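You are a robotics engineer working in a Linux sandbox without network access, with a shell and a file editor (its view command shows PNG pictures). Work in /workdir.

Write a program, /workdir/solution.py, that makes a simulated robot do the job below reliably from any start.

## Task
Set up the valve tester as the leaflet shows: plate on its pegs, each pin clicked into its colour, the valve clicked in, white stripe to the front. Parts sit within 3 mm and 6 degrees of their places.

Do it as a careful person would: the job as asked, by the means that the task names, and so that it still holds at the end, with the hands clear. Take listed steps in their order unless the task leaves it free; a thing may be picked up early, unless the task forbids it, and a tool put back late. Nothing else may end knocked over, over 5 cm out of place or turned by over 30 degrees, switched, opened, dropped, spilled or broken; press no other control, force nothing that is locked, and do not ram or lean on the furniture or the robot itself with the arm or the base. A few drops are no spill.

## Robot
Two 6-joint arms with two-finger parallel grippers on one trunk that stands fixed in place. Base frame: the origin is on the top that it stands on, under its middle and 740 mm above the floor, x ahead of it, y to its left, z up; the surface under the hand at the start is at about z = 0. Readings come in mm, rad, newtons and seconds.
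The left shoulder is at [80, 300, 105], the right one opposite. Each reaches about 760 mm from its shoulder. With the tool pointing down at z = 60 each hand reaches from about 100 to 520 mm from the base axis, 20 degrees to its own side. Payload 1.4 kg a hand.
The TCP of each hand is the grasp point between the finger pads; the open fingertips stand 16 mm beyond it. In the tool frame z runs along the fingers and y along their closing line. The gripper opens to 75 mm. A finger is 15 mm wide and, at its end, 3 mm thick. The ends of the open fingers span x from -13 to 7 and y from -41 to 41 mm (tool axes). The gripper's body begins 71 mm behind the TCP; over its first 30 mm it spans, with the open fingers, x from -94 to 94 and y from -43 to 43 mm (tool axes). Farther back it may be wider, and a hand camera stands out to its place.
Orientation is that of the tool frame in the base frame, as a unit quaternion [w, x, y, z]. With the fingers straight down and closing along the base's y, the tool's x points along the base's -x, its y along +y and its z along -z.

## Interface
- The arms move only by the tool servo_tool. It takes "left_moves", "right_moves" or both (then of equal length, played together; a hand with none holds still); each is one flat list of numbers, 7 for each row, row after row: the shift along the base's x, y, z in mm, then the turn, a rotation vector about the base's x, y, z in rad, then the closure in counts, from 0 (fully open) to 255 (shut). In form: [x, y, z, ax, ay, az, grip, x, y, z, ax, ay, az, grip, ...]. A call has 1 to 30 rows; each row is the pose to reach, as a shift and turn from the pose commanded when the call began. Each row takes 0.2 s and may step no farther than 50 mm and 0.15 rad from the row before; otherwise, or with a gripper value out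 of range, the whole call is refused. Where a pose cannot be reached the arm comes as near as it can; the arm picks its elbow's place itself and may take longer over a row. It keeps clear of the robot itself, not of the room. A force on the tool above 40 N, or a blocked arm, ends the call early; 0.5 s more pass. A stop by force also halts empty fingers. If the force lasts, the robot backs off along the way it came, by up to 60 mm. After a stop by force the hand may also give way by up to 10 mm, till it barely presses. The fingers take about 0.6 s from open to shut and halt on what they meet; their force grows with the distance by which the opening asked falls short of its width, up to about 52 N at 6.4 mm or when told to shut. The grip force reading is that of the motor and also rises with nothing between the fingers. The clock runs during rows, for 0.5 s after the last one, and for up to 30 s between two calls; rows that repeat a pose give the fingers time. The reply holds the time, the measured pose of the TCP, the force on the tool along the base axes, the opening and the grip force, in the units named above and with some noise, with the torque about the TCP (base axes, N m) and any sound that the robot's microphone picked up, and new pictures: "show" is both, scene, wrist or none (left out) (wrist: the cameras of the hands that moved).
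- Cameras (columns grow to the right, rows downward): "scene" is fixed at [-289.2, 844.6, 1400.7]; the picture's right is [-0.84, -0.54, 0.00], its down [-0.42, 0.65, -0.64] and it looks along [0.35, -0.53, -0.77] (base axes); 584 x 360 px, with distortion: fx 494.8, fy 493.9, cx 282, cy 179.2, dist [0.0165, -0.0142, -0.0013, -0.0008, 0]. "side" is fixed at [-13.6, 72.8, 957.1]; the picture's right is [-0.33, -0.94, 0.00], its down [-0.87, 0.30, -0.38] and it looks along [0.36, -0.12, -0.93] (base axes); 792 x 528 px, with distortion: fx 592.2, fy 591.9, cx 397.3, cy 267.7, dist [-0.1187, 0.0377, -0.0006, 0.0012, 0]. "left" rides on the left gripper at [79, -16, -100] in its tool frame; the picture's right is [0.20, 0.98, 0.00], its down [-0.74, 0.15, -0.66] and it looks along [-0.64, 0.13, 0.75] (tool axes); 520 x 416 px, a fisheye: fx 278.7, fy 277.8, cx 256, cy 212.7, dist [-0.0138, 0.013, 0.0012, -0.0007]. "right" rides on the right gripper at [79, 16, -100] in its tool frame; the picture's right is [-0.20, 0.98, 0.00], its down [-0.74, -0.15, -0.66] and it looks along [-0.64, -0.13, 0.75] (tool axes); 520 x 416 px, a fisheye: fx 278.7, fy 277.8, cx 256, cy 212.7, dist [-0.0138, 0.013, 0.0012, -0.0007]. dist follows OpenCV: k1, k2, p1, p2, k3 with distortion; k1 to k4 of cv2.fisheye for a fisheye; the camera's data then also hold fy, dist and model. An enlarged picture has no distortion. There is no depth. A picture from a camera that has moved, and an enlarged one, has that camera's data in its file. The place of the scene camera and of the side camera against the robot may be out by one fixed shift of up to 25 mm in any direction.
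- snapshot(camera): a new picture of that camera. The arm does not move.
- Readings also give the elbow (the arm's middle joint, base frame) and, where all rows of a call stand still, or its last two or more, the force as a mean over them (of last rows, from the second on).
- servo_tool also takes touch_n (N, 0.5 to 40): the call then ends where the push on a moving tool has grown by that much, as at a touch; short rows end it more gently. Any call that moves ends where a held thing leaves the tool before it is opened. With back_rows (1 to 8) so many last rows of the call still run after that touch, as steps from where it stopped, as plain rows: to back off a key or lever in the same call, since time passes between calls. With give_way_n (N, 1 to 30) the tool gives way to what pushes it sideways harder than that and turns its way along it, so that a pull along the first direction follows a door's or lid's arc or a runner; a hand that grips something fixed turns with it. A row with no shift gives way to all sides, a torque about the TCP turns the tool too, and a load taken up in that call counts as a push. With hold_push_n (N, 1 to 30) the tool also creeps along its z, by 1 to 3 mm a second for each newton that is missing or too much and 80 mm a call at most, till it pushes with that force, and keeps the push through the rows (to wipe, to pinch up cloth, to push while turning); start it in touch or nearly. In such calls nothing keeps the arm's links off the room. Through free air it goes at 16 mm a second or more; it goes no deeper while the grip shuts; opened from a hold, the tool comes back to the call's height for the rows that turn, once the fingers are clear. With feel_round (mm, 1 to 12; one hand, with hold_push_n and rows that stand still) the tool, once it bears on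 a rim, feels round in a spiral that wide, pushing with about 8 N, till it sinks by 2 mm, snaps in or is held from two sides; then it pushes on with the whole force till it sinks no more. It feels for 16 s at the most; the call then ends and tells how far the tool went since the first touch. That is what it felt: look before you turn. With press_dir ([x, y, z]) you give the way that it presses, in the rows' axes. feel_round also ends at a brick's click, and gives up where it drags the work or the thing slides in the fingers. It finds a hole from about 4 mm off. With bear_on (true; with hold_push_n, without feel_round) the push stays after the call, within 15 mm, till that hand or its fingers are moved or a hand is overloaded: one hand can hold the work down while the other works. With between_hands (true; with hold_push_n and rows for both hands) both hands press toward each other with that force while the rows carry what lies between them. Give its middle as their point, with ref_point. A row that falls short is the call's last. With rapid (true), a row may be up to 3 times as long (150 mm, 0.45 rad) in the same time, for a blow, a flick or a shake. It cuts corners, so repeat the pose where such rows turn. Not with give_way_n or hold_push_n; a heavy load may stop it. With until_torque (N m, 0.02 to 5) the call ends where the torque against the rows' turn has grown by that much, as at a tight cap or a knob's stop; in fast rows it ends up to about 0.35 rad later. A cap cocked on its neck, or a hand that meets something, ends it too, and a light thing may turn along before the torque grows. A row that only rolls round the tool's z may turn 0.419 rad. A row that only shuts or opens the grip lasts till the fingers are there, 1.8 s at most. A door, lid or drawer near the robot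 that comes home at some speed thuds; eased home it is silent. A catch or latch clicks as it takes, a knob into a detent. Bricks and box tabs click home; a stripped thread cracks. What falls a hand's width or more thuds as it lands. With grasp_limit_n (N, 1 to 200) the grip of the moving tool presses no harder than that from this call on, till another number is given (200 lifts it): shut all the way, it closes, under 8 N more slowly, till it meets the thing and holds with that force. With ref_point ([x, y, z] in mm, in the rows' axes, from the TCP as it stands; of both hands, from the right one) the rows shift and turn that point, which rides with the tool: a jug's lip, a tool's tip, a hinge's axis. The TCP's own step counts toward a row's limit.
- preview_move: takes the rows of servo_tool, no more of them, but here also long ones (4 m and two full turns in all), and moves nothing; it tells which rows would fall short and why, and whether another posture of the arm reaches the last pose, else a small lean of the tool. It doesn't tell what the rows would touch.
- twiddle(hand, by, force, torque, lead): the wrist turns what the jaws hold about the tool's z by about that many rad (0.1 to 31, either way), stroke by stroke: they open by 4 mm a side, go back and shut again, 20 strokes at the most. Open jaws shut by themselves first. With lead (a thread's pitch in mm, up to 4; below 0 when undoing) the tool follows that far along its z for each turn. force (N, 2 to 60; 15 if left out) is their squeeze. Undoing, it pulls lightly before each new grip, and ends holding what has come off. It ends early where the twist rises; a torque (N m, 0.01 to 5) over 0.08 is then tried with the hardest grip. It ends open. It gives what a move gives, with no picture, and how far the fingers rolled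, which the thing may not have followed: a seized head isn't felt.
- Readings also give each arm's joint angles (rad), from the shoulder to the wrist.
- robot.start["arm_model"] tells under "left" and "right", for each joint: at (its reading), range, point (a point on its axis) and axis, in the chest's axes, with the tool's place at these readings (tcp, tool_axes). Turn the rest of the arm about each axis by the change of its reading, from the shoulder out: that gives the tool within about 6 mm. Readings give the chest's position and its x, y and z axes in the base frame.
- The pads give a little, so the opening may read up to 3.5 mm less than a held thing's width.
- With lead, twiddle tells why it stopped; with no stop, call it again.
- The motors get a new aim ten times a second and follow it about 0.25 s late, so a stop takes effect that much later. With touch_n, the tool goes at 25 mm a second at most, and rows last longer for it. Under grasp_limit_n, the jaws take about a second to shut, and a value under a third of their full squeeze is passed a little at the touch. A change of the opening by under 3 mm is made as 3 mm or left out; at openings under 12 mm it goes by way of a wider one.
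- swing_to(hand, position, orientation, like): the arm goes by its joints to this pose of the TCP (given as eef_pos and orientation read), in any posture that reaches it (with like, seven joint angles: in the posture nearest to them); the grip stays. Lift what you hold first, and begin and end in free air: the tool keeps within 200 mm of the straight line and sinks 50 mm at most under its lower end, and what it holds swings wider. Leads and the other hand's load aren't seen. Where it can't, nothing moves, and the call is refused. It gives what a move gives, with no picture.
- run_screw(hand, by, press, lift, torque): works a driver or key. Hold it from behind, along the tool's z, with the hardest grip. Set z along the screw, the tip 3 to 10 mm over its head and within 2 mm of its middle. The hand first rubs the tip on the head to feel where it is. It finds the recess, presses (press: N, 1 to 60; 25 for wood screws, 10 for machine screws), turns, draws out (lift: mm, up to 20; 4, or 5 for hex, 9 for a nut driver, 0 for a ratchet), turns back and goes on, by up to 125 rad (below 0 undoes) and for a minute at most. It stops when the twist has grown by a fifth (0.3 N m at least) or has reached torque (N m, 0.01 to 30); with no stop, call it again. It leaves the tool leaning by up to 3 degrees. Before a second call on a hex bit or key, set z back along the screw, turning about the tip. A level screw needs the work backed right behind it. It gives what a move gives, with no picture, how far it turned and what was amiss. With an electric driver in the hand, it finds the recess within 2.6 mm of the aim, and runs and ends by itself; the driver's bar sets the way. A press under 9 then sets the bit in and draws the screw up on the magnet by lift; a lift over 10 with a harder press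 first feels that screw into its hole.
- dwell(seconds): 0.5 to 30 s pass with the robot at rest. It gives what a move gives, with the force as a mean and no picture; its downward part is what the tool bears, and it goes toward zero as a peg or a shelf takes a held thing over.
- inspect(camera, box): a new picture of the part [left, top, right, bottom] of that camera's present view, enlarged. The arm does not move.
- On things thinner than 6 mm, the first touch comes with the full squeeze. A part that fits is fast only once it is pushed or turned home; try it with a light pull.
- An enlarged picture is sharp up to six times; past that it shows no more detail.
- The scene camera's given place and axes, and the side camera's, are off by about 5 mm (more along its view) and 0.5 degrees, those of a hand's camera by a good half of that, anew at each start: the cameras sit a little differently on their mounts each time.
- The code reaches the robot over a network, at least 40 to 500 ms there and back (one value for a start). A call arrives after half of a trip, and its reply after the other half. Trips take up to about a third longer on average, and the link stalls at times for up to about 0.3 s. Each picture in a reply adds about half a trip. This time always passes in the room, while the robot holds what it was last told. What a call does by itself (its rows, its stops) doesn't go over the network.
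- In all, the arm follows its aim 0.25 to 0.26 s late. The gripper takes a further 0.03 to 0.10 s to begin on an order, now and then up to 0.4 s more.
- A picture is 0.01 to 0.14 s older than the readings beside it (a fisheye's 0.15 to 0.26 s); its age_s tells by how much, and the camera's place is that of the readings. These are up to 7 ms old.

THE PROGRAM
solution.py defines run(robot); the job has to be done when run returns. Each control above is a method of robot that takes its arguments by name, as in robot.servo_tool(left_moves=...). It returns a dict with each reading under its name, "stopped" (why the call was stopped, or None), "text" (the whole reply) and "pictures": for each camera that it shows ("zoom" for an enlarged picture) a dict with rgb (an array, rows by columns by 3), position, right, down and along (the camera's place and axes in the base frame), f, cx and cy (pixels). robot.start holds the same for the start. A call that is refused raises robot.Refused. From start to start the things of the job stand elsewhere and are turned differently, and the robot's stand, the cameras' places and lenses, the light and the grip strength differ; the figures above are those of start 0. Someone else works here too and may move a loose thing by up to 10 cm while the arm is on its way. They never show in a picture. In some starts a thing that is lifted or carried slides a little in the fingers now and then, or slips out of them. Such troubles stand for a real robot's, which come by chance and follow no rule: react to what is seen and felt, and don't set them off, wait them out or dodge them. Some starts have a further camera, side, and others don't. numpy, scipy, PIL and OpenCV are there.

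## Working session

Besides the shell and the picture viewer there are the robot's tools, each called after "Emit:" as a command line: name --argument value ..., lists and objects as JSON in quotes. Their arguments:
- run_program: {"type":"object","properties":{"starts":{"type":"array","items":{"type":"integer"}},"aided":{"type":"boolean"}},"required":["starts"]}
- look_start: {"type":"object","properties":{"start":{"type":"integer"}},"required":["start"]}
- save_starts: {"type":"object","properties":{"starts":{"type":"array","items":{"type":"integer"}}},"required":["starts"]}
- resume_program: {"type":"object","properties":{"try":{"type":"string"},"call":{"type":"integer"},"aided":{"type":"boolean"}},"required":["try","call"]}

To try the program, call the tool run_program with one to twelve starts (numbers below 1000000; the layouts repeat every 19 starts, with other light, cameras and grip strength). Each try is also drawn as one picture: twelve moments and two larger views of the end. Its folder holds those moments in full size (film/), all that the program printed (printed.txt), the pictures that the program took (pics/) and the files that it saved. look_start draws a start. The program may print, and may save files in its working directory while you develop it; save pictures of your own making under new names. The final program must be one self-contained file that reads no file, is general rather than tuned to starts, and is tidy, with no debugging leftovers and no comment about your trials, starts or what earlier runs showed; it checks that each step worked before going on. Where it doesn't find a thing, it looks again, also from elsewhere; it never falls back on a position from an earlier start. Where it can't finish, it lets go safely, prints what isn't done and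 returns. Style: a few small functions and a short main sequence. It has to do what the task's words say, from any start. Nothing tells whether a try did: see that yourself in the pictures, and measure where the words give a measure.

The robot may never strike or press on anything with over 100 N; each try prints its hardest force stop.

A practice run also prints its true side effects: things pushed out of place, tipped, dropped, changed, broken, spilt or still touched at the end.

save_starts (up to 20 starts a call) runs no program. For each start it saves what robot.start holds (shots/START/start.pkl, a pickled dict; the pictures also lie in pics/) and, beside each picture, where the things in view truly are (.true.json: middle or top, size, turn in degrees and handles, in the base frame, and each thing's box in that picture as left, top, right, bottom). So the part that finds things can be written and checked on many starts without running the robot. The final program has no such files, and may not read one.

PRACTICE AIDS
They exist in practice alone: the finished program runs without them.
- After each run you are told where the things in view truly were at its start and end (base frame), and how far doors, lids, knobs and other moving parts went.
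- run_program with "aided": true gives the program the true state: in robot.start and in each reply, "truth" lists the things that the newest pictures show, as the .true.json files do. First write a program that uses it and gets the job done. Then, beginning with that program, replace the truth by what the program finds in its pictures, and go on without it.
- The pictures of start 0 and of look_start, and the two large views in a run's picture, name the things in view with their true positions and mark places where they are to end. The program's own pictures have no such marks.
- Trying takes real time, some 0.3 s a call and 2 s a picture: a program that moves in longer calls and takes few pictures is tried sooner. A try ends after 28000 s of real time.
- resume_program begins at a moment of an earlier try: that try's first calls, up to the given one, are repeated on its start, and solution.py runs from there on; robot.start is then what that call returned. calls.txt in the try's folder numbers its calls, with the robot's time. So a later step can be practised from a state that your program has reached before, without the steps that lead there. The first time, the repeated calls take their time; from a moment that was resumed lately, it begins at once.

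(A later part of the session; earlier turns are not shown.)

```bash
cd /workdir && ls && wc -l src/*.py && cat src/40_kit.py
```

```text
__pycache__
dev
m.py
mk.sh
old
pics
runs
shots
solution.py
src
start0
tmp
   22 src/00_head.py
   93 src/10_geom.py
   93 src/20_view.py
  102 src/22_fit.py
  238 src/30_arm.py
  248 src/40_kit.py
   73 src/50_tester.py
  244 src/60_bench.py
   89 src/70_plan.py
  153 src/80_skills.py
   68 src/90_main.py
 1423 total

# ---------------------------------------------------------------- the kit
# The tester's frame lies on the middle of its jack block, x to the back, y to the left.

BOARD, PANEL, BLOCK_TOP = 11, 79, 95
PLATE_THICK, CUP_HEIGHT, HOLDER_HEIGHT = 3, 20, 16
JACKS = brick((-26, 0, 26), (-65, -39, -13, 13, 39, 65), (0,))
PEGS, SOCKET_AT = ((30, -85), (30, 85)), (88, -78)
SLOTS = {"blue": (-26, 39), "red": (26, 65), "yellow": (-26, -65), "green": (26, -39), "black": (-26, -13)}
SOCKET = [(lathe([(17, -16), (17, -2), (16, -1)], SOCKET_AT), None), (lathe([(4.2, -1)], SOCKET_AT), shaded)]
SOCKET += [(lathe([(1.55, -1)], SOCKET_AT + 8.77 * np.array([np.cos(a), np.sin(a)])), shaded)
           for a in np.arange(22.5, 360, 45) * DEG]
CUP = [(lathe([(8, -20), (8, 0)]), pale), (lathe([(8, 0)]), white), (lathe([(2.6, 0)]), None)]
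HOLDER = [(lathe([(17, -16), (17, 0)]), pale), (lathe([(17, 0)]), None), (lathe([(11, 0)]), None)]
TESTER_SOLIDS = [prism(-84, -13, half=(90, 125), at=(35, 0)), prism(-16, 0, half=(42, 95)),
                 prism(-16, -1, 17, at=SOCKET_AT), *(prism(0, 10, 3, at=at) for at in PEGS)]
LEAFLET_SOLIDS = placed(pose((185, 0, -BLOCK_TOP), 16 * DEG * Y), [prism(0, 300, half=(100, 240), at=(100, 0))])
HEADINGS = np.arange(0, 360, 15) * DEG
CLICK_PUSHES = range(12, 45, 5)     # newtons
UPRIGHT, LEANING, LYING = (3, 3, 1.5, 0, 0, 0), (2, 2, 1.5, 0.1, 0.1, 0), (1.5, 4, 4, 0.2, 0, 0)


def lying(point, heading):
    """The pose of a part on its side: its z is level, its x points down."""
    return pose(point) @ rot(Z, heading) @ rot(Y, np.pi / 2)


def upright(T):
    return T[2, 2] > 0.7


def pinch(point, heading, tilt, below):
    """The tool pose that takes a point between the fingers, their lowest corner so far below it."""
    depth = (below - FINGER_HALF * abs(np.sin(tilt))) / np.cos(tilt)
    return hand_pose(point, heading, tilt) @ pose(np.multiply.outer(depth - FINGER_TIP, Z))


def seated(held):
    """Where a round part comes to lie in the tool when the fingers close on it: its axis midway between them."""
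    axis = held[..., :3, 2]
    nearest = place(held) - axis * (place(held) * axis).sum(-1, keepdims=True)
    return pose(nearest * (X + Z), np.cross(axis, unit(axis * (X + Z)))) @ pose(-nearest) @ held


def bite(grips):
    """How many mm of a pin's axis lie between the fingers in each grip."""
    axis = apply(seated(inv(grips)), np.outer(np.arange(-17, 23), Z))
    back = FINGER_TIP - axis[..., 2]
    return ((back > 0) & (axis[..., 0] < FINGER_HALF) & (axis[..., 0] > -FINGER_HALF - 0.72 * back)).sum(-1)


def grips_from_above(height, below, tilts, best_tilt):
    """Grips of an upright round part, in its frame, and how well each is liked."""
    heading, tilt = every(HEADINGS, tilts)
    return pinch(height * Z, heading, tilt * DEG, below), -abs(tilt - best_tilt) / 30


class Part:
    """A thing to be put on the tester. Its frame lies on the face that comes to rest there, z up.

    pose, score, origin, target: where it is, how clearly it was seen there, where it was taken, where it is going.
    goal, spins, depth: its place on the tester, the turns that it may have there, how far it goes into its holes.
    seat, pushes, stands: how proud it is set down, the forces that take it home, how proud it may be let go.
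    shape, exposed, landmark: its looks, what shows of it between the fingers, the marks at its place.
    solids, balls: the room that it takes as a hindrance and as a load.
    middle, size, elevation: the height and the radius that a picture of it covers, and the angle to look from.
    least, faintest: the scores at which it counts as found, and as still there.
    thickness, opening, in_hand: its width in a grip, the fingers' opening for it, how far it may slide in them.
    """
    pose = origin = target = None
    score, cameras, faintest, clicks = 0, 2, 0.3, True

    def aim(self, bench):
        """Chooses the goal to suit how the part lies."""

    def firm(self, grips):
        """Which of the grips hold well enough to guide the part in."""
        return True

    def tester_in(self, view, tester, reach):
        """The tester's pose by the landmark at this part's place, which tells only the shift across the view."""
        steps = np.arange(-reach, reach + 1, 3)
        guesses = pose(brick(steps, steps, (0,)) @ view.camera[:3, :3].T) @ tester
        seen, score = best(fit(self.landmark, [view], T, (1.5, 1.5, 1.5, 0, 0, 0), 100) for T in guesses)
        shift, sight = place(seen) - place(tester), unit(place(self.target) - place(view.camera))
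        return pose(shift - sight * (shift @ sight)) @ tester if score > self.least + 0.1 else None


class Plate(Part):
    """The punched plate, taken by its knob."""
    name, goal, spins, depth = "plate", pose(), [0], 10
    thickness, opening, pushes, height, seat, stands = 16, 34, [6], 19, 0, 1.5
    shape = exposed = [(brick((-42, 42), (-95, 95), (PLATE_THICK,)), None),
                       *((lathe([(9.5, PLATE_THICK)], at), PAINTS[colour]) for colour, at in SLOTS.items()),
                       *((lathe([(2.6, PLATE_THICK)], at), None) for at in SLOTS.values()),
                       *((lathe([(3.4, PLATE_THICK)], at), None) for at in PEGS)]
    solids = [prism(0, PLATE_THICK, half=(42, 95)), prism(0, 19, 8)]
    balls = brick(np.linspace(-42, 42, 7), np.linspace(-95, 95, 14), (1.5,), (1.5,))
    middle, size, elevation, least = 0, 105, 40, 0.45
    cameras, clicks, in_hand = 1, False, (4, 4, 4, 0.03, 0.05, 0.05)

    def tester_in(self, view, tester, reach):
        seen, count = find_jacks(view)
        return seen if count >= 16 else None

    def guesses(self, view, area):
        seen = {colour: spots(view, PAINTS[colour], area + PLATE_THICK * Z, 9) for colour in ("red", "green", "blue")}
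        for one, other in combinations(seen, 2):
            span = np.subtract(SLOTS[other], SLOTS[one])
            for a, b in product(seen[one], seen[other]):
                if abs(length((b - a)[:2]) - length(span)) < 10:
                    yield pose(a, Z * (heading_of(b - a) - heading_of(span))) @ pose(-np.r_[SLOTS[one], PLATE_THICK])

    def spread(self, T):
        return 4, 4, 3, 0.02, 0.02, 0.04

    def shown(self, T):
        return self.shape

    def grips(self, T):
        return grips_from_above(14, 9, (0, 10, 20, 30), 20)

    def resting(self, points, headings):
        return pose(points + BOARD * Z) @ rot(Z, headings)


class Pin(Part):
    """A coloured pin; it stands in a cup or lies about."""
    spins, depth = HEADINGS, 19
    thickness, opening, pushes, height, seat, stands = 12, 21, CLICK_PUSHES, 24, 7, 10
    solids = [prism(0, 24, 6), prism(-19, 0, 2)]
    balls = np.array([(0, 0, z, 6 if z > 0 else 2) for z in (-17, -11, -5, 5, 12, 19)])
    middle, size, elevation, least = 0, 30, 25, 0.45
    in_hand, faintest = (3.5, 1.2, 3.5, 0.02, 0.1, 0.02), 0.19

    def __init__(self, colour):
        self.name, self.paint, self.goal = colour + " pin", PAINTS[colour], pose((*SLOTS[colour], PLATE_THICK))
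        body, shaft = lathe([(6, 0), (6, 22), (5, 24)]), lathe([(2, 0), (2, -17), (0.6, -19)])
        self.shape, self.shiny = [(body, self.paint), (shaft, brass)], glossy(self.paint)
        self.exposed = [(lathe([(6, 0), (6, 9)]), self.shiny), (shaft, None)]
        self.sunk = [(body, self.shiny), (body, None)]
        self.landmark = [(lathe([(radius, PLATE_THICK)], SLOTS[colour]), None) for radius in (9.5, 3.2, 2.5)]

    def guesses(self, view, area):
        if self.target is not None:
            yield from raised(self.target, np.array([6, 14]))
            yield from self.target @ rot(Z, HEADINGS[::2]) @ rot(Y, 28 * DEG) @ pose(15 * Z)     # leaning in its hole
        for point in spots(view, self.paint, area + (CUP_HEIGHT + 12) * Z, 7):
            if point[2] < PANEL:
                yield pose(point - 12 * Z)
        for point, heading in product(spots(view, self.paint, area + 6 * Z, 7), HEADINGS[::2]):
            yield lying(point, heading) @ pose(-12 * Z)

    def spread(self, T):
        return UPRIGHT if T[2, 2] > 0.99 else LEANING if upright(T) else LYING

    def shown(self, T):
        if not upright(T):
            return self.shape
        return [self.shape[0], CUP[0]] if T[2, 3] < PANEL else self.sunk

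    def grips(self, T):
        if upright(T):
            return grips_from_above(16, 8, (15, 25, 35, 45), 25)
        along, heading, skew, tilt = every((-19, -16, -12, -8, 9, 13, 17, 21, 24, 26), (0, 180), (-30, -15, 0, 15, 30),
                                           (-33, -25, -15, 0, 15, 30, 40, 50))
        grips = inv(lying((0, 0, 0), 0)) @ pinch(np.outer(along, X), (heading + skew) * DEG, tilt * DEG, 5)
        sound = (clearance(grips, finger_balls(self.opening), self.solids) > 1.5) & (bite(grips) > 3)
        liking = ramp(bite(grips), 4, 8) - abs(along - 9) / 20 - abs(tilt) / 100 - ramp(tilt, 40, 60) - abs(skew) / 15
        return grips[sound], liking[sound]

    def firm(self, grips):
        return abs(apply(grips, 13 * Z)[:, 2] - 11) < 9

    def resting(self, points, headings):
        return lying(points + (BOARD + 6) * Z, headings)


class Valve(Part):
    """The valve, taken by its cap; the stripe is on its -x side."""
    name, depth, thickness, opening, height = "valve", 15, 41, 64, 75
    shape = [(lathe([(15.7, 0), (15.7, 20)]), PAINTS["red"]),
             (lathe([(14, 22), (20.3, 52), (20.3, 60), (13.5, 75)]), None),
             (lathe([(13.1 * np.cos(a), 84 + 10.5 * np.sin(a)) for a in np.linspace(0, 1.5, 6)]), dark)]
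    stripe = (brick((-16.2,), (-1.7, 1.7), (0, 19)), pale)
    solids = [prism(-16, 20, 17), prism(20, 94, 21)]
    balls = np.array([(0, 0, z, r) for z, r in ((-11, 4), (-4, 10), (10, 17), (30, 18), (55, 21), (80, 15))])
    middle, size, elevation, least = 25, 60, 22, 0.37
    in_hand, holder = (3, 1.5, 3, 0.02, 0.06, 0.05), None

    def aim(self, bench):
        """Its goal is the socket, where it only stands until the pins are in.

        After a fall it first goes into its holder, and is turned there till the stripe shows.
        """
        if upright(self.pose) and self.holder is None:
            self.holder = pose((*place(self.pose)[:2], BOARD + HOLDER_HEIGHT))
        if upright(self.pose) and any(self.turn_to_stripe(view) for view in bench.views_round(self)):
            self.goal, self.spins, self.landmark = pose((*SOCKET_AT, -1)), [0], SOCKET
            self.exposed, self.seat = self.shown(self.pose), 7
            self.pushes, self.stands = (CLICK_PUSHES, 7) if bench.done == bench.parts[:-1] else ([7], 9)
        elif self.holder is not None:
            self.aim_at_holder(bench, heading_of(self.pose[:, 0]) + HEADINGS[6:13] if upright(self.pose) else HEADINGS)
        else:
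            raise Trouble("the valve lies on its side, and its holder is not known")

    def aim_at_holder(self, bench, spins):
        self.goal, self.spins = inv(bench.tester) @ self.holder, spins
        self.landmark = [(apply(self.goal, corners), paint) for corners, paint in HOLDER]
        self.exposed, self.pushes, self.seat, self.stands = self.shape, [], 0, 4

    def guesses(self, view, area):
        for point in spots(view, PAINTS["red"], area + (HOLDER_HEIGHT + 10) * Z, 16, 2):
            yield fit(self.shape, [view], pose(point - 10 * Z), (6, 6, 2, 0.04, 0.04, 0), 500)[0]
        for height, dip in ((16, -5 * DEG), (24, 4 * DEG)):      # flat, or with its base on the holder
            for point, heading in product(spots(view, PAINTS["red"], area + height * Z, 16, 2), HEADINGS):
                yield lying(point, heading) @ rot(Y, dip) @ pose(-8 * Z)

    def turn_to_stripe(self, view):
        """Turns the pose to where the view shows a pale line with red on both sides; tells whether it does."""
        turns = rot(Z, np.arange(360) * DEG)
        turned = fit(self.shape, [view], self.pose, (3, 3, 2, 0, 0, 0))[0] @ turns
        facing = unit(apply(inv(turned), place(view.camera))[:, :2])[:, 0] < -0.3
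        lines = apply(turned, brick((-16,), (0,), (6, 10, 14)))
        line, red = (view.sample(lines, paint)[1].mean(1) for paint in (pale, PAINTS["red"]))
        stripe = gaussian_filter(facing * line * np.minimum(np.roll(red, 14), np.roll(red, -14)), 3, mode="wrap")
        if stripe.max() > 0.5:
            self.pose = self.pose @ turns[stripe.argmax()]
        return stripe.max() > 0.5

    def spread(self, T):
        return (3, 3, 2, 0.04, 0.04, 0.08) if upright(T) else (1.5, 4, 4, 0.1, 0.03, 0)

    def shown(self, T):
        return [*self.shape, self.stripe] if upright(T) else self.shape

    def grips(self, T):
        if upright(T):
            return grips_from_above(83, 8, (20, 30, 40), 30)
        along, heading, tilt = every((10, 56, 82), (0, 180), np.arange(-50, 51, 10))
        grips = inv(lying((0, 0, 0), 0)) @ pinch(np.outer(along, X), heading * DEG, tilt * DEG, 10)
        return grips, -2 * abs(grips[:, 2, 2] + 0.5)

    def resting(self, points, headings):
        if upright(self.pose):
            return self.pose @ rot(Z, HEADINGS)
        return lying(points + (BOARD + 16) * Z, headings) @ rot(Y, -5 * DEG)
```

```bash
cd /workdir && cat src/60_bench.py src/90_main.py
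```

```text
# ---------------------------------------------------------------- the bench: what stands where, and moving about it

JACK_VIEWS = ((0, 42, 300, 18), (-45, 45, 230, 20), (-25, 50, 210, 25), (0, 25, 250, 22), (20, 50, 220, 28),
              (40, 40, 240, 22))     # heading and elevation (degrees), distance, angle above the fingertips
REGIONS = ((30, 250), (10, -240), (20, 0), (-110, 130), (-110, -130), (30, 400), (30, -400))
LIFTS, TABLE = (0, 0.1, 0.2, 0.35, 0.55), prism(-50, BOARD, 2000)


class Bench:
    """The two arms and all that is known to stand about them."""

    def __init__(self, robot):
        self.arms = Arm(robot, "left"), Arm(robot, "right")
        self.parts = [Plate(), *(Pin(colour) for colour in SLOTS), Valve()]
        self.tester, self.cups, self.done = None, [], []
        self.setbacks, self.chance = 0, np.random.default_rng(0)

    def other(self, arm):
        return self.arms[arm is self.arms[0]]

    def nearest_arms(self, point):
        return sorted(self.arms, key=lambda arm: length(point - arm.base))

    def whim(self, shape):
        """Chance that enters the choices after a setback, so that a new try is not the same try."""
        return self.chance.normal(size=shape) * 0.2 * min(self.setbacks, 3)

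    def solids(self, leave_out=None):
        """All that stands about, but for the arms."""
        solids = [*self.arms[0].body, self.arms[1].body[0]]
        if self.tester is not None:
            solids += placed(self.tester, TESTER_SOLIDS + LEAFLET_SOLIDS)
        solids += [prism(0, BOARD + CUP_HEIGHT, 8, at=cup[:2]) for cup in self.cups]
        if self.parts[-1].holder is not None:
            solids += placed(self.parts[-1].holder, [prism(-HOLDER_HEIGHT, 0, 17)])
        for part in self.parts:
            if part.pose is not None and part not in (leave_out, *(arm.load for arm in self.arms)):
                solids += placed(part.pose, part.solids)
        return solids

    def area(self, middle, reach):
        """A table of points on whatever is uppermost round a place: tester, board or table."""
        x, y = np.meshgrid(*np.add.outer(apply(inv(self.tester), middle)[:2], np.arange(-reach, reach, 2.0)))
        block_top = BLOCK_TOP + PLATE_THICK * (self.parts[0] in self.done)
        z = np.select([(abs(x) < 42) & (abs(y) < 95), (abs(x - 35) < 90) & (abs(y) < 125),
                       (abs(x - 32) < 140) & (abs(y) < 370)], [block_top, PANEL, BOARD])
        return apply(self.tester, np.stack([x, y, z - BLOCK_TOP], -1))

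    def route(self, arm, goal):
        """The swing between poses over the hand and over the goal, where these are in tight places; or None."""
        balls, heights = arm.balls(arm.width()), np.arange(0, 121, 12)
        if arm.load:
            balls = np.r_[balls, np.c_[apply(arm.held, arm.load.balls[:, :3]), arm.load.balls[:, 3]]]
        solids = [*self.solids(), *placed(self.other(arm).tool(), HAND_SPACE), TABLE]
        above = raised(np.array([arm.tool(), goal])[:, None], heights)
        freedom = np.minimum(clearance(above, balls, solids), 16) - 100 * (arm.margin(above) < 0.05) - heights / 30
        return free_swing(arm, above[(0, 1), freedom.argmax(1)], balls, solids)

    def go(self, arm, goal):
        """Takes the hand to a pose, clear of all that is known."""
        arm.fix = None
        swing = self.route(arm, goal)
        if swing is None:
            raise Trouble(f"no free way for the {arm.side} arm")
        if not np.allclose(swing[0], arm.tool()):
            arm.line(swing[0], 12)
        arm.follow(swing[1:])
        if not np.allclose(swing[-1], goal):
            arm.line(goal, 10)

    def find_tester(self):
        """Looks at the jacks from many sides with both hands, and calibrates the arms on them."""
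        for arm in self.arms:
            arm.line(raised(arm.tool(), 25))
            self.go(arm, arm.park)
            arm.sight_fingers()
        sightings, guesses = {}, [np.array((x, y, BLOCK_TOP)) for x in (300, 380, 230) for y in (0, -110, 110)]
        for arm in self.arms:
            while self.tester is None:
                if not guesses:
                    raise Trouble("the tester is not to be seen")
                self.tester = self.sight_jacks(arm, guesses.pop(0), JACK_VIEWS[0], 170)[1]
            for manner in JACK_VIEWS:
                if arm.tcp_seen is None:
                    arm.sight_fingers()
                view, seen = self.sight_jacks(arm, place(self.tester), manner, 105)
                if seen is not None:
                    sightings.setdefault(arm, []).append((view.joints, inv(view.camera) @ seen))
                    self.tester = calibrate(sightings, self.tester)
            self.go(arm, arm.park)
            if len(sightings.get(arm, [])) < 3:
                raise Trouble(f"the {arm.side} camera does not make out the jacks")

    def sight_jacks(self, arm, point, manner, radius):
        """A view of the jacks round a point and the tester's pose in it; both None if they do not show."""
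        heading, elevation, distance, above = np.array(manner) * (-np.sign(arm.base[1]) * DEG, DEG, 1, DEG)
        station = arm.watching(point, heading_of(point - arm.base) + heading, elevation, distance, above)
        if arm.margin(station) < 0.04:
            return None, None
        with suppress(Trouble):     # wherever the hand gets to, its view may serve
            self.go(arm, station)
        for _ in range(2):
            view = arm.look(point, radius)
            seen, count = find_jacks(view)
            if count >= 16:
                return view, seen
            if count:
                point, radius = place(seen), 120
        return None, None

    def watch(self, arm, point, elevation, distance, leave_out, across=(), booked=(), headings=HEADINGS):
        """Takes the camera to where it has a free view of a point.

        Its line of sight should cross those from other eyes, and it keeps away from poses booked for the other hand.
        """
        heading, tilt, far, above = every(headings, (-24, -12, -6, 0, 8, 18), (0.6, 0.75, 0.9, 1, 1.15, 1.35),
                                          (16, 24, 32))
        poses = arm.watching(point, heading, np.maximum(elevation + tilt, 16) * DEG, distance * far, above * DEG)
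        booked, balls = np.array([self.other(arm).tool(), *booked]), self.other(arm).balls(30)
        solids = [*self.solids(), *(solid for T in booked for solid in placed(T, HAND_SPACE)), TABLE]
        liking = -abs(tilt) / 25 - (tilt / 25)**4 - 2 * abs(far - 1) - 4 * ramp(far, 0.9, 0.4) - abs(above - 24) / 60
        liking += ramp(arm.margin(poses), 0, 0.3) - length(place(poses) - place(arm.tool())) / 500 + self.whim(len(far))
        for eye in across:
            liking += 2.5 * np.minimum(abs(np.sin(heading - heading_of(point - eye))), 0.9)
        eyes, near = place(poses @ arm.mount())[:, None], point + brick((-4, 4), (-4, 4), (3,))
        liking += 3 * in_sight(eyes, near, self.solids(leave_out)).mean(1)
        poses = poses[np.argsort(-liking)]
        for T in poses[arm.margin(poses) > 0.06]:
            apart = clearance(booked, balls, placed(T, HAND_SPACE)).min() > 3
            if apart and clearance(T, arm.balls(75), solids) > 20 and self.route(arm, T) is not None:
                self.go(arm, T)
                return arm.set_opening(75) if arm.grip else None
        raise Trouble(f"the {arm.side} camera has nowhere to look from")

    def two_views(self, point, radius, elevation, distance, leave_out=None):
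        """Two views of a point, from sides that cross, by the nearer hand's camera."""
        arm, views = self.nearest_arms(point)[0], []
        self.park(self.other(arm))
        for _ in range(2):
            self.watch(arm, point, elevation, distance, leave_out, [place(view.camera) for view in views])
            views.append(arm.look(point, radius))
        return views

    def views_round(self, part):
        """Views of a part, first from where the camera is, then from the other sides that it can get to."""
        middle = apply(part.pose, (0, 0, part.middle))
        arm = self.nearest_arms(middle)[0]
        yield arm.look(middle, part.size)
        for side in np.array([[0, -15, 15], [90, 75, 60], [-90, -75, -60]]) * DEG:
            with suppress(Trouble):
                self.watch(arm, middle, 40, 250, part, headings=heading_of(middle - arm.base) + side)
                yield arm.look(middle, part.size)

    def park(self, arm):
        if length(place(arm.tool()) - place(arm.park)) > 30:
            self.go(arm, arm.park)

    def spot(self, part, views, area, known, hints=()):
        """The part's likeliest pose in an area, as one view shows it and the other bears it out, and its score."""
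        taken, found = [solid for one in known for solid in placed(one.pose, one.solids)], []
        for view, other in permutations(views):
            fits = [fit(part.shown(T), [view], T, part.spread(T), 100) for T in (*hints, *part.guesses(view, area))]
            fits = [(T, score) for T, score in fits if gaps(apply(T, (0, 0, part.height / 2)), taken) > 4]
            for T, score in sorted(fits, key=lambda one: -one[1])[:3]:
                found.append((T, 0.7 * score + 0.3 * fit(part.shown(T), [other], T, part.spread(T), 100)[1]))
        return best(found)

    def note(self, views, area, known):
        """Notes the cups that the views show in an area, and the parts that are not known or clearer elsewhere."""
        for part in (one for one in self.parts if one not in known):
            T, score = self.spot(part, views, area, known)
            same = part.pose is not None and T is not None and length(place(T) - place(part.pose)) < 10
            if score > max(part.least - 0.08, part.score - (0.2 if same else 0.05)):
                part.pose, part.score = T, score
                if isinstance(part, Pin) and upright(T):
                    self.note_cup(place(T))
        for view in views:
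            for point in spots(view, white, area + CUP_HEIGHT * Z, 7, 10):
                cup, score = fit(CUP, [view], pose(point), UPRIGHT)
                if score > 0.62:
                    self.note_cup(place(cup))

    def note_cup(self, point):
        if point[2] < PANEL:
            self.cups = [cup for cup in self.cups if length(cup - point) > 14] + [point]

    def survey(self, region):
        """Looks over a region, given in the tester's frame, and notes what is there."""
        middle = self.area(apply(self.tester, (*region, 0)), 2)[1, 1]
        views, area = self.two_views(middle, 180, 58, 310), self.area(middle, 150)
        if abs(region[1]) > 125:
            area = np.where(area[..., 2:] < PANEL - 1, area, np.nan)
        self.note(views, area, self.done)

    def study(self, part):
        """Looks closely where a part was last seen, and at what stands round it; tells whether it is there."""
        middle = apply(part.pose, (0, 0, part.middle))
        views = self.two_views(middle, part.size + 30, part.elevation + 27, 160 + 2 * part.size, part)
        area = self.area(middle, part.size + 25)
        T, score = self.spot(part, views, area, self.done, [part.pose])
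        if score < part.least:
            part.pose, part.score = None, 0
            return False
        for view in views:      # each view is a few mm out; make them agree on the part
            seen, share = fit(part.shown(T), [view], T, np.multiply(part.spread(T), (1, 1, 1, 0, 0, 0)))
            view.camera = pose((place(T) - place(seen)) * (share > 0.35)) @ view.camera
        part.pose, part.score = T, score
        self.note(views, area, [*self.done, part])
        return True

    def find(self, part):
        """Finds a part, searching outwards from where it was last seen."""
        last = apply(inv(self.tester), place(part.pose))[:2] if part.pose is not None else (30, 0)
        if part.pose is not None and self.study(part):
            return
        for region in sorted(REGIONS, key=lambda region: length(np.subtract(region, last))):
            self.survey(region)
            if part.pose is not None and self.study(part):
                return
        raise Trouble(f"the {part.name} is not to be seen")


def in_sight(eyes, points, solids):
    """Whether the lines from the eyes to the points are free."""
    lines = points[..., None, :] + (eyes - points)[..., None, :] * np.linspace(0.03, 0.9, 36)[:, None]**1.3
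    return gaps(lines, solids).min(-1) > 1.5


def free_swing(arm, ends, balls, solids):
    """A swing between two poses, lifted at the shoulder or by way of the parking place as the things about need."""
    (q0, q1), wanted, ways = arm.motor_angles(ends), min(20, clearance(ends, balls, solids).min() - 3), []
    for detour, lifts in product(([], [arm.motor_angles(arm.park)]), sorted(product(LIFTS, LIFTS), key=sum)):
        up0, up1 = ([q - lift * np.eye(6)[1]] if lift else [] for q, lift in zip((q0, q1), lifts))
        postures = [q0, *up0, *detour, *up1, q1]
        path = np.vstack([arm.arc(a, b) for a, b in zip(postures, postures[1:])] + [ends[1:]])
        from_ends = length(place(path)[:, None] - place(ends)).min(1)
        room = clearance(path, balls, solids)
        ways.append(((room - np.minimum(wanted + 0.25 * from_ends, 20)).min() - 5 * len(detour), room.min(), path))
        if ways[-1][0] > -5 * len(detour):
            break
    _, room, path = max(ways, key=lambda way: way[0])
    return np.r_[ends[:1], path] if room > min(wanted, 0) - 3 else None



def back_off(bench, put_back):
    """Takes a held part back over where it came from, or puts it down there, and draws the other hand away."""
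    for arm in bench.arms:
        with suppress(Trouble):
            if arm.load or arm.tool()[2, 3] < 140:
                arm.line(raised(arm.tool(), LIFT), 6)
        if arm.width() < 1.5:
            arm.load = None
    for arm in sorted(bench.arms, key=lambda arm: arm.load is not None):
        with suppress(Trouble):
            if arm.load and put_back:
                lay_down(bench, arm, arm.load.origin)
            bench.go(arm, raised(arm.load.origin, LIFT + 8) @ inv(arm.held) if arm.load else arm.park)


def advance(bench, part):
    """Takes a part to its place, or first to where it can be gripped better; tells whether it is home."""
    arm = next((arm for arm in bench.arms if arm.load), None)
    if arm is None:
        bench.find(part)
        part.aim(bench)
        arm, grip, rest = plan(bench, part)
        pick(bench, arm, part, grip)
        if rest is not None:
            lay_down(bench, arm, rest)
            return False
    insert(bench, arm, part)
    return in_place(bench, arm, part)


def first_to_move(bench, part):
    """What a hand holds; else the part, or the valve if it stands so near as to keep the hand from a pin."""
    valve = bench.parts[-1]
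    near = part.pose is not None and valve.pose is not None and length(place(part.pose) - place(valve.pose)) < 110
    in_the_way = near and isinstance(part, Pin) and valve.pose[2, 3] < PANEL and bench.setbacks > 1
    return bench.arms[0].load or bench.arms[1].load or (valve if in_the_way else part)


def install(bench, part):
    """Gets a part into its place, beginning anew where a step does not work."""
    bench.setbacks = 0
    for attempt in range(16):
        try:
            moved = first_to_move(bench, part)
            if advance(bench, moved) and moved is part:
                return bench.done.append(part)
            bench.setbacks += attempt > 1
        except Trouble as trouble:
            print(f"Setback: {trouble}.")
            bench.setbacks += 1
            back_off(bench, put_back=bench.setbacks % 3 == 0)
    raise Trouble(f"the {part.name} will not go into its place")


def run(robot):
    bench = Bench(robot)
    try:
        bench.find_tester()
        for region in REGIONS[:2]:
            with suppress(Trouble):
                bench.survey(region)
        for part in bench.parts:
            install(bench, part)
    except Trouble as trouble:
        print(f"Stopped: {trouble}. Not in place:", ", ".join(p.name for p in bench.parts if p not in bench.done))
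    back_off(bench, put_back=True)
```

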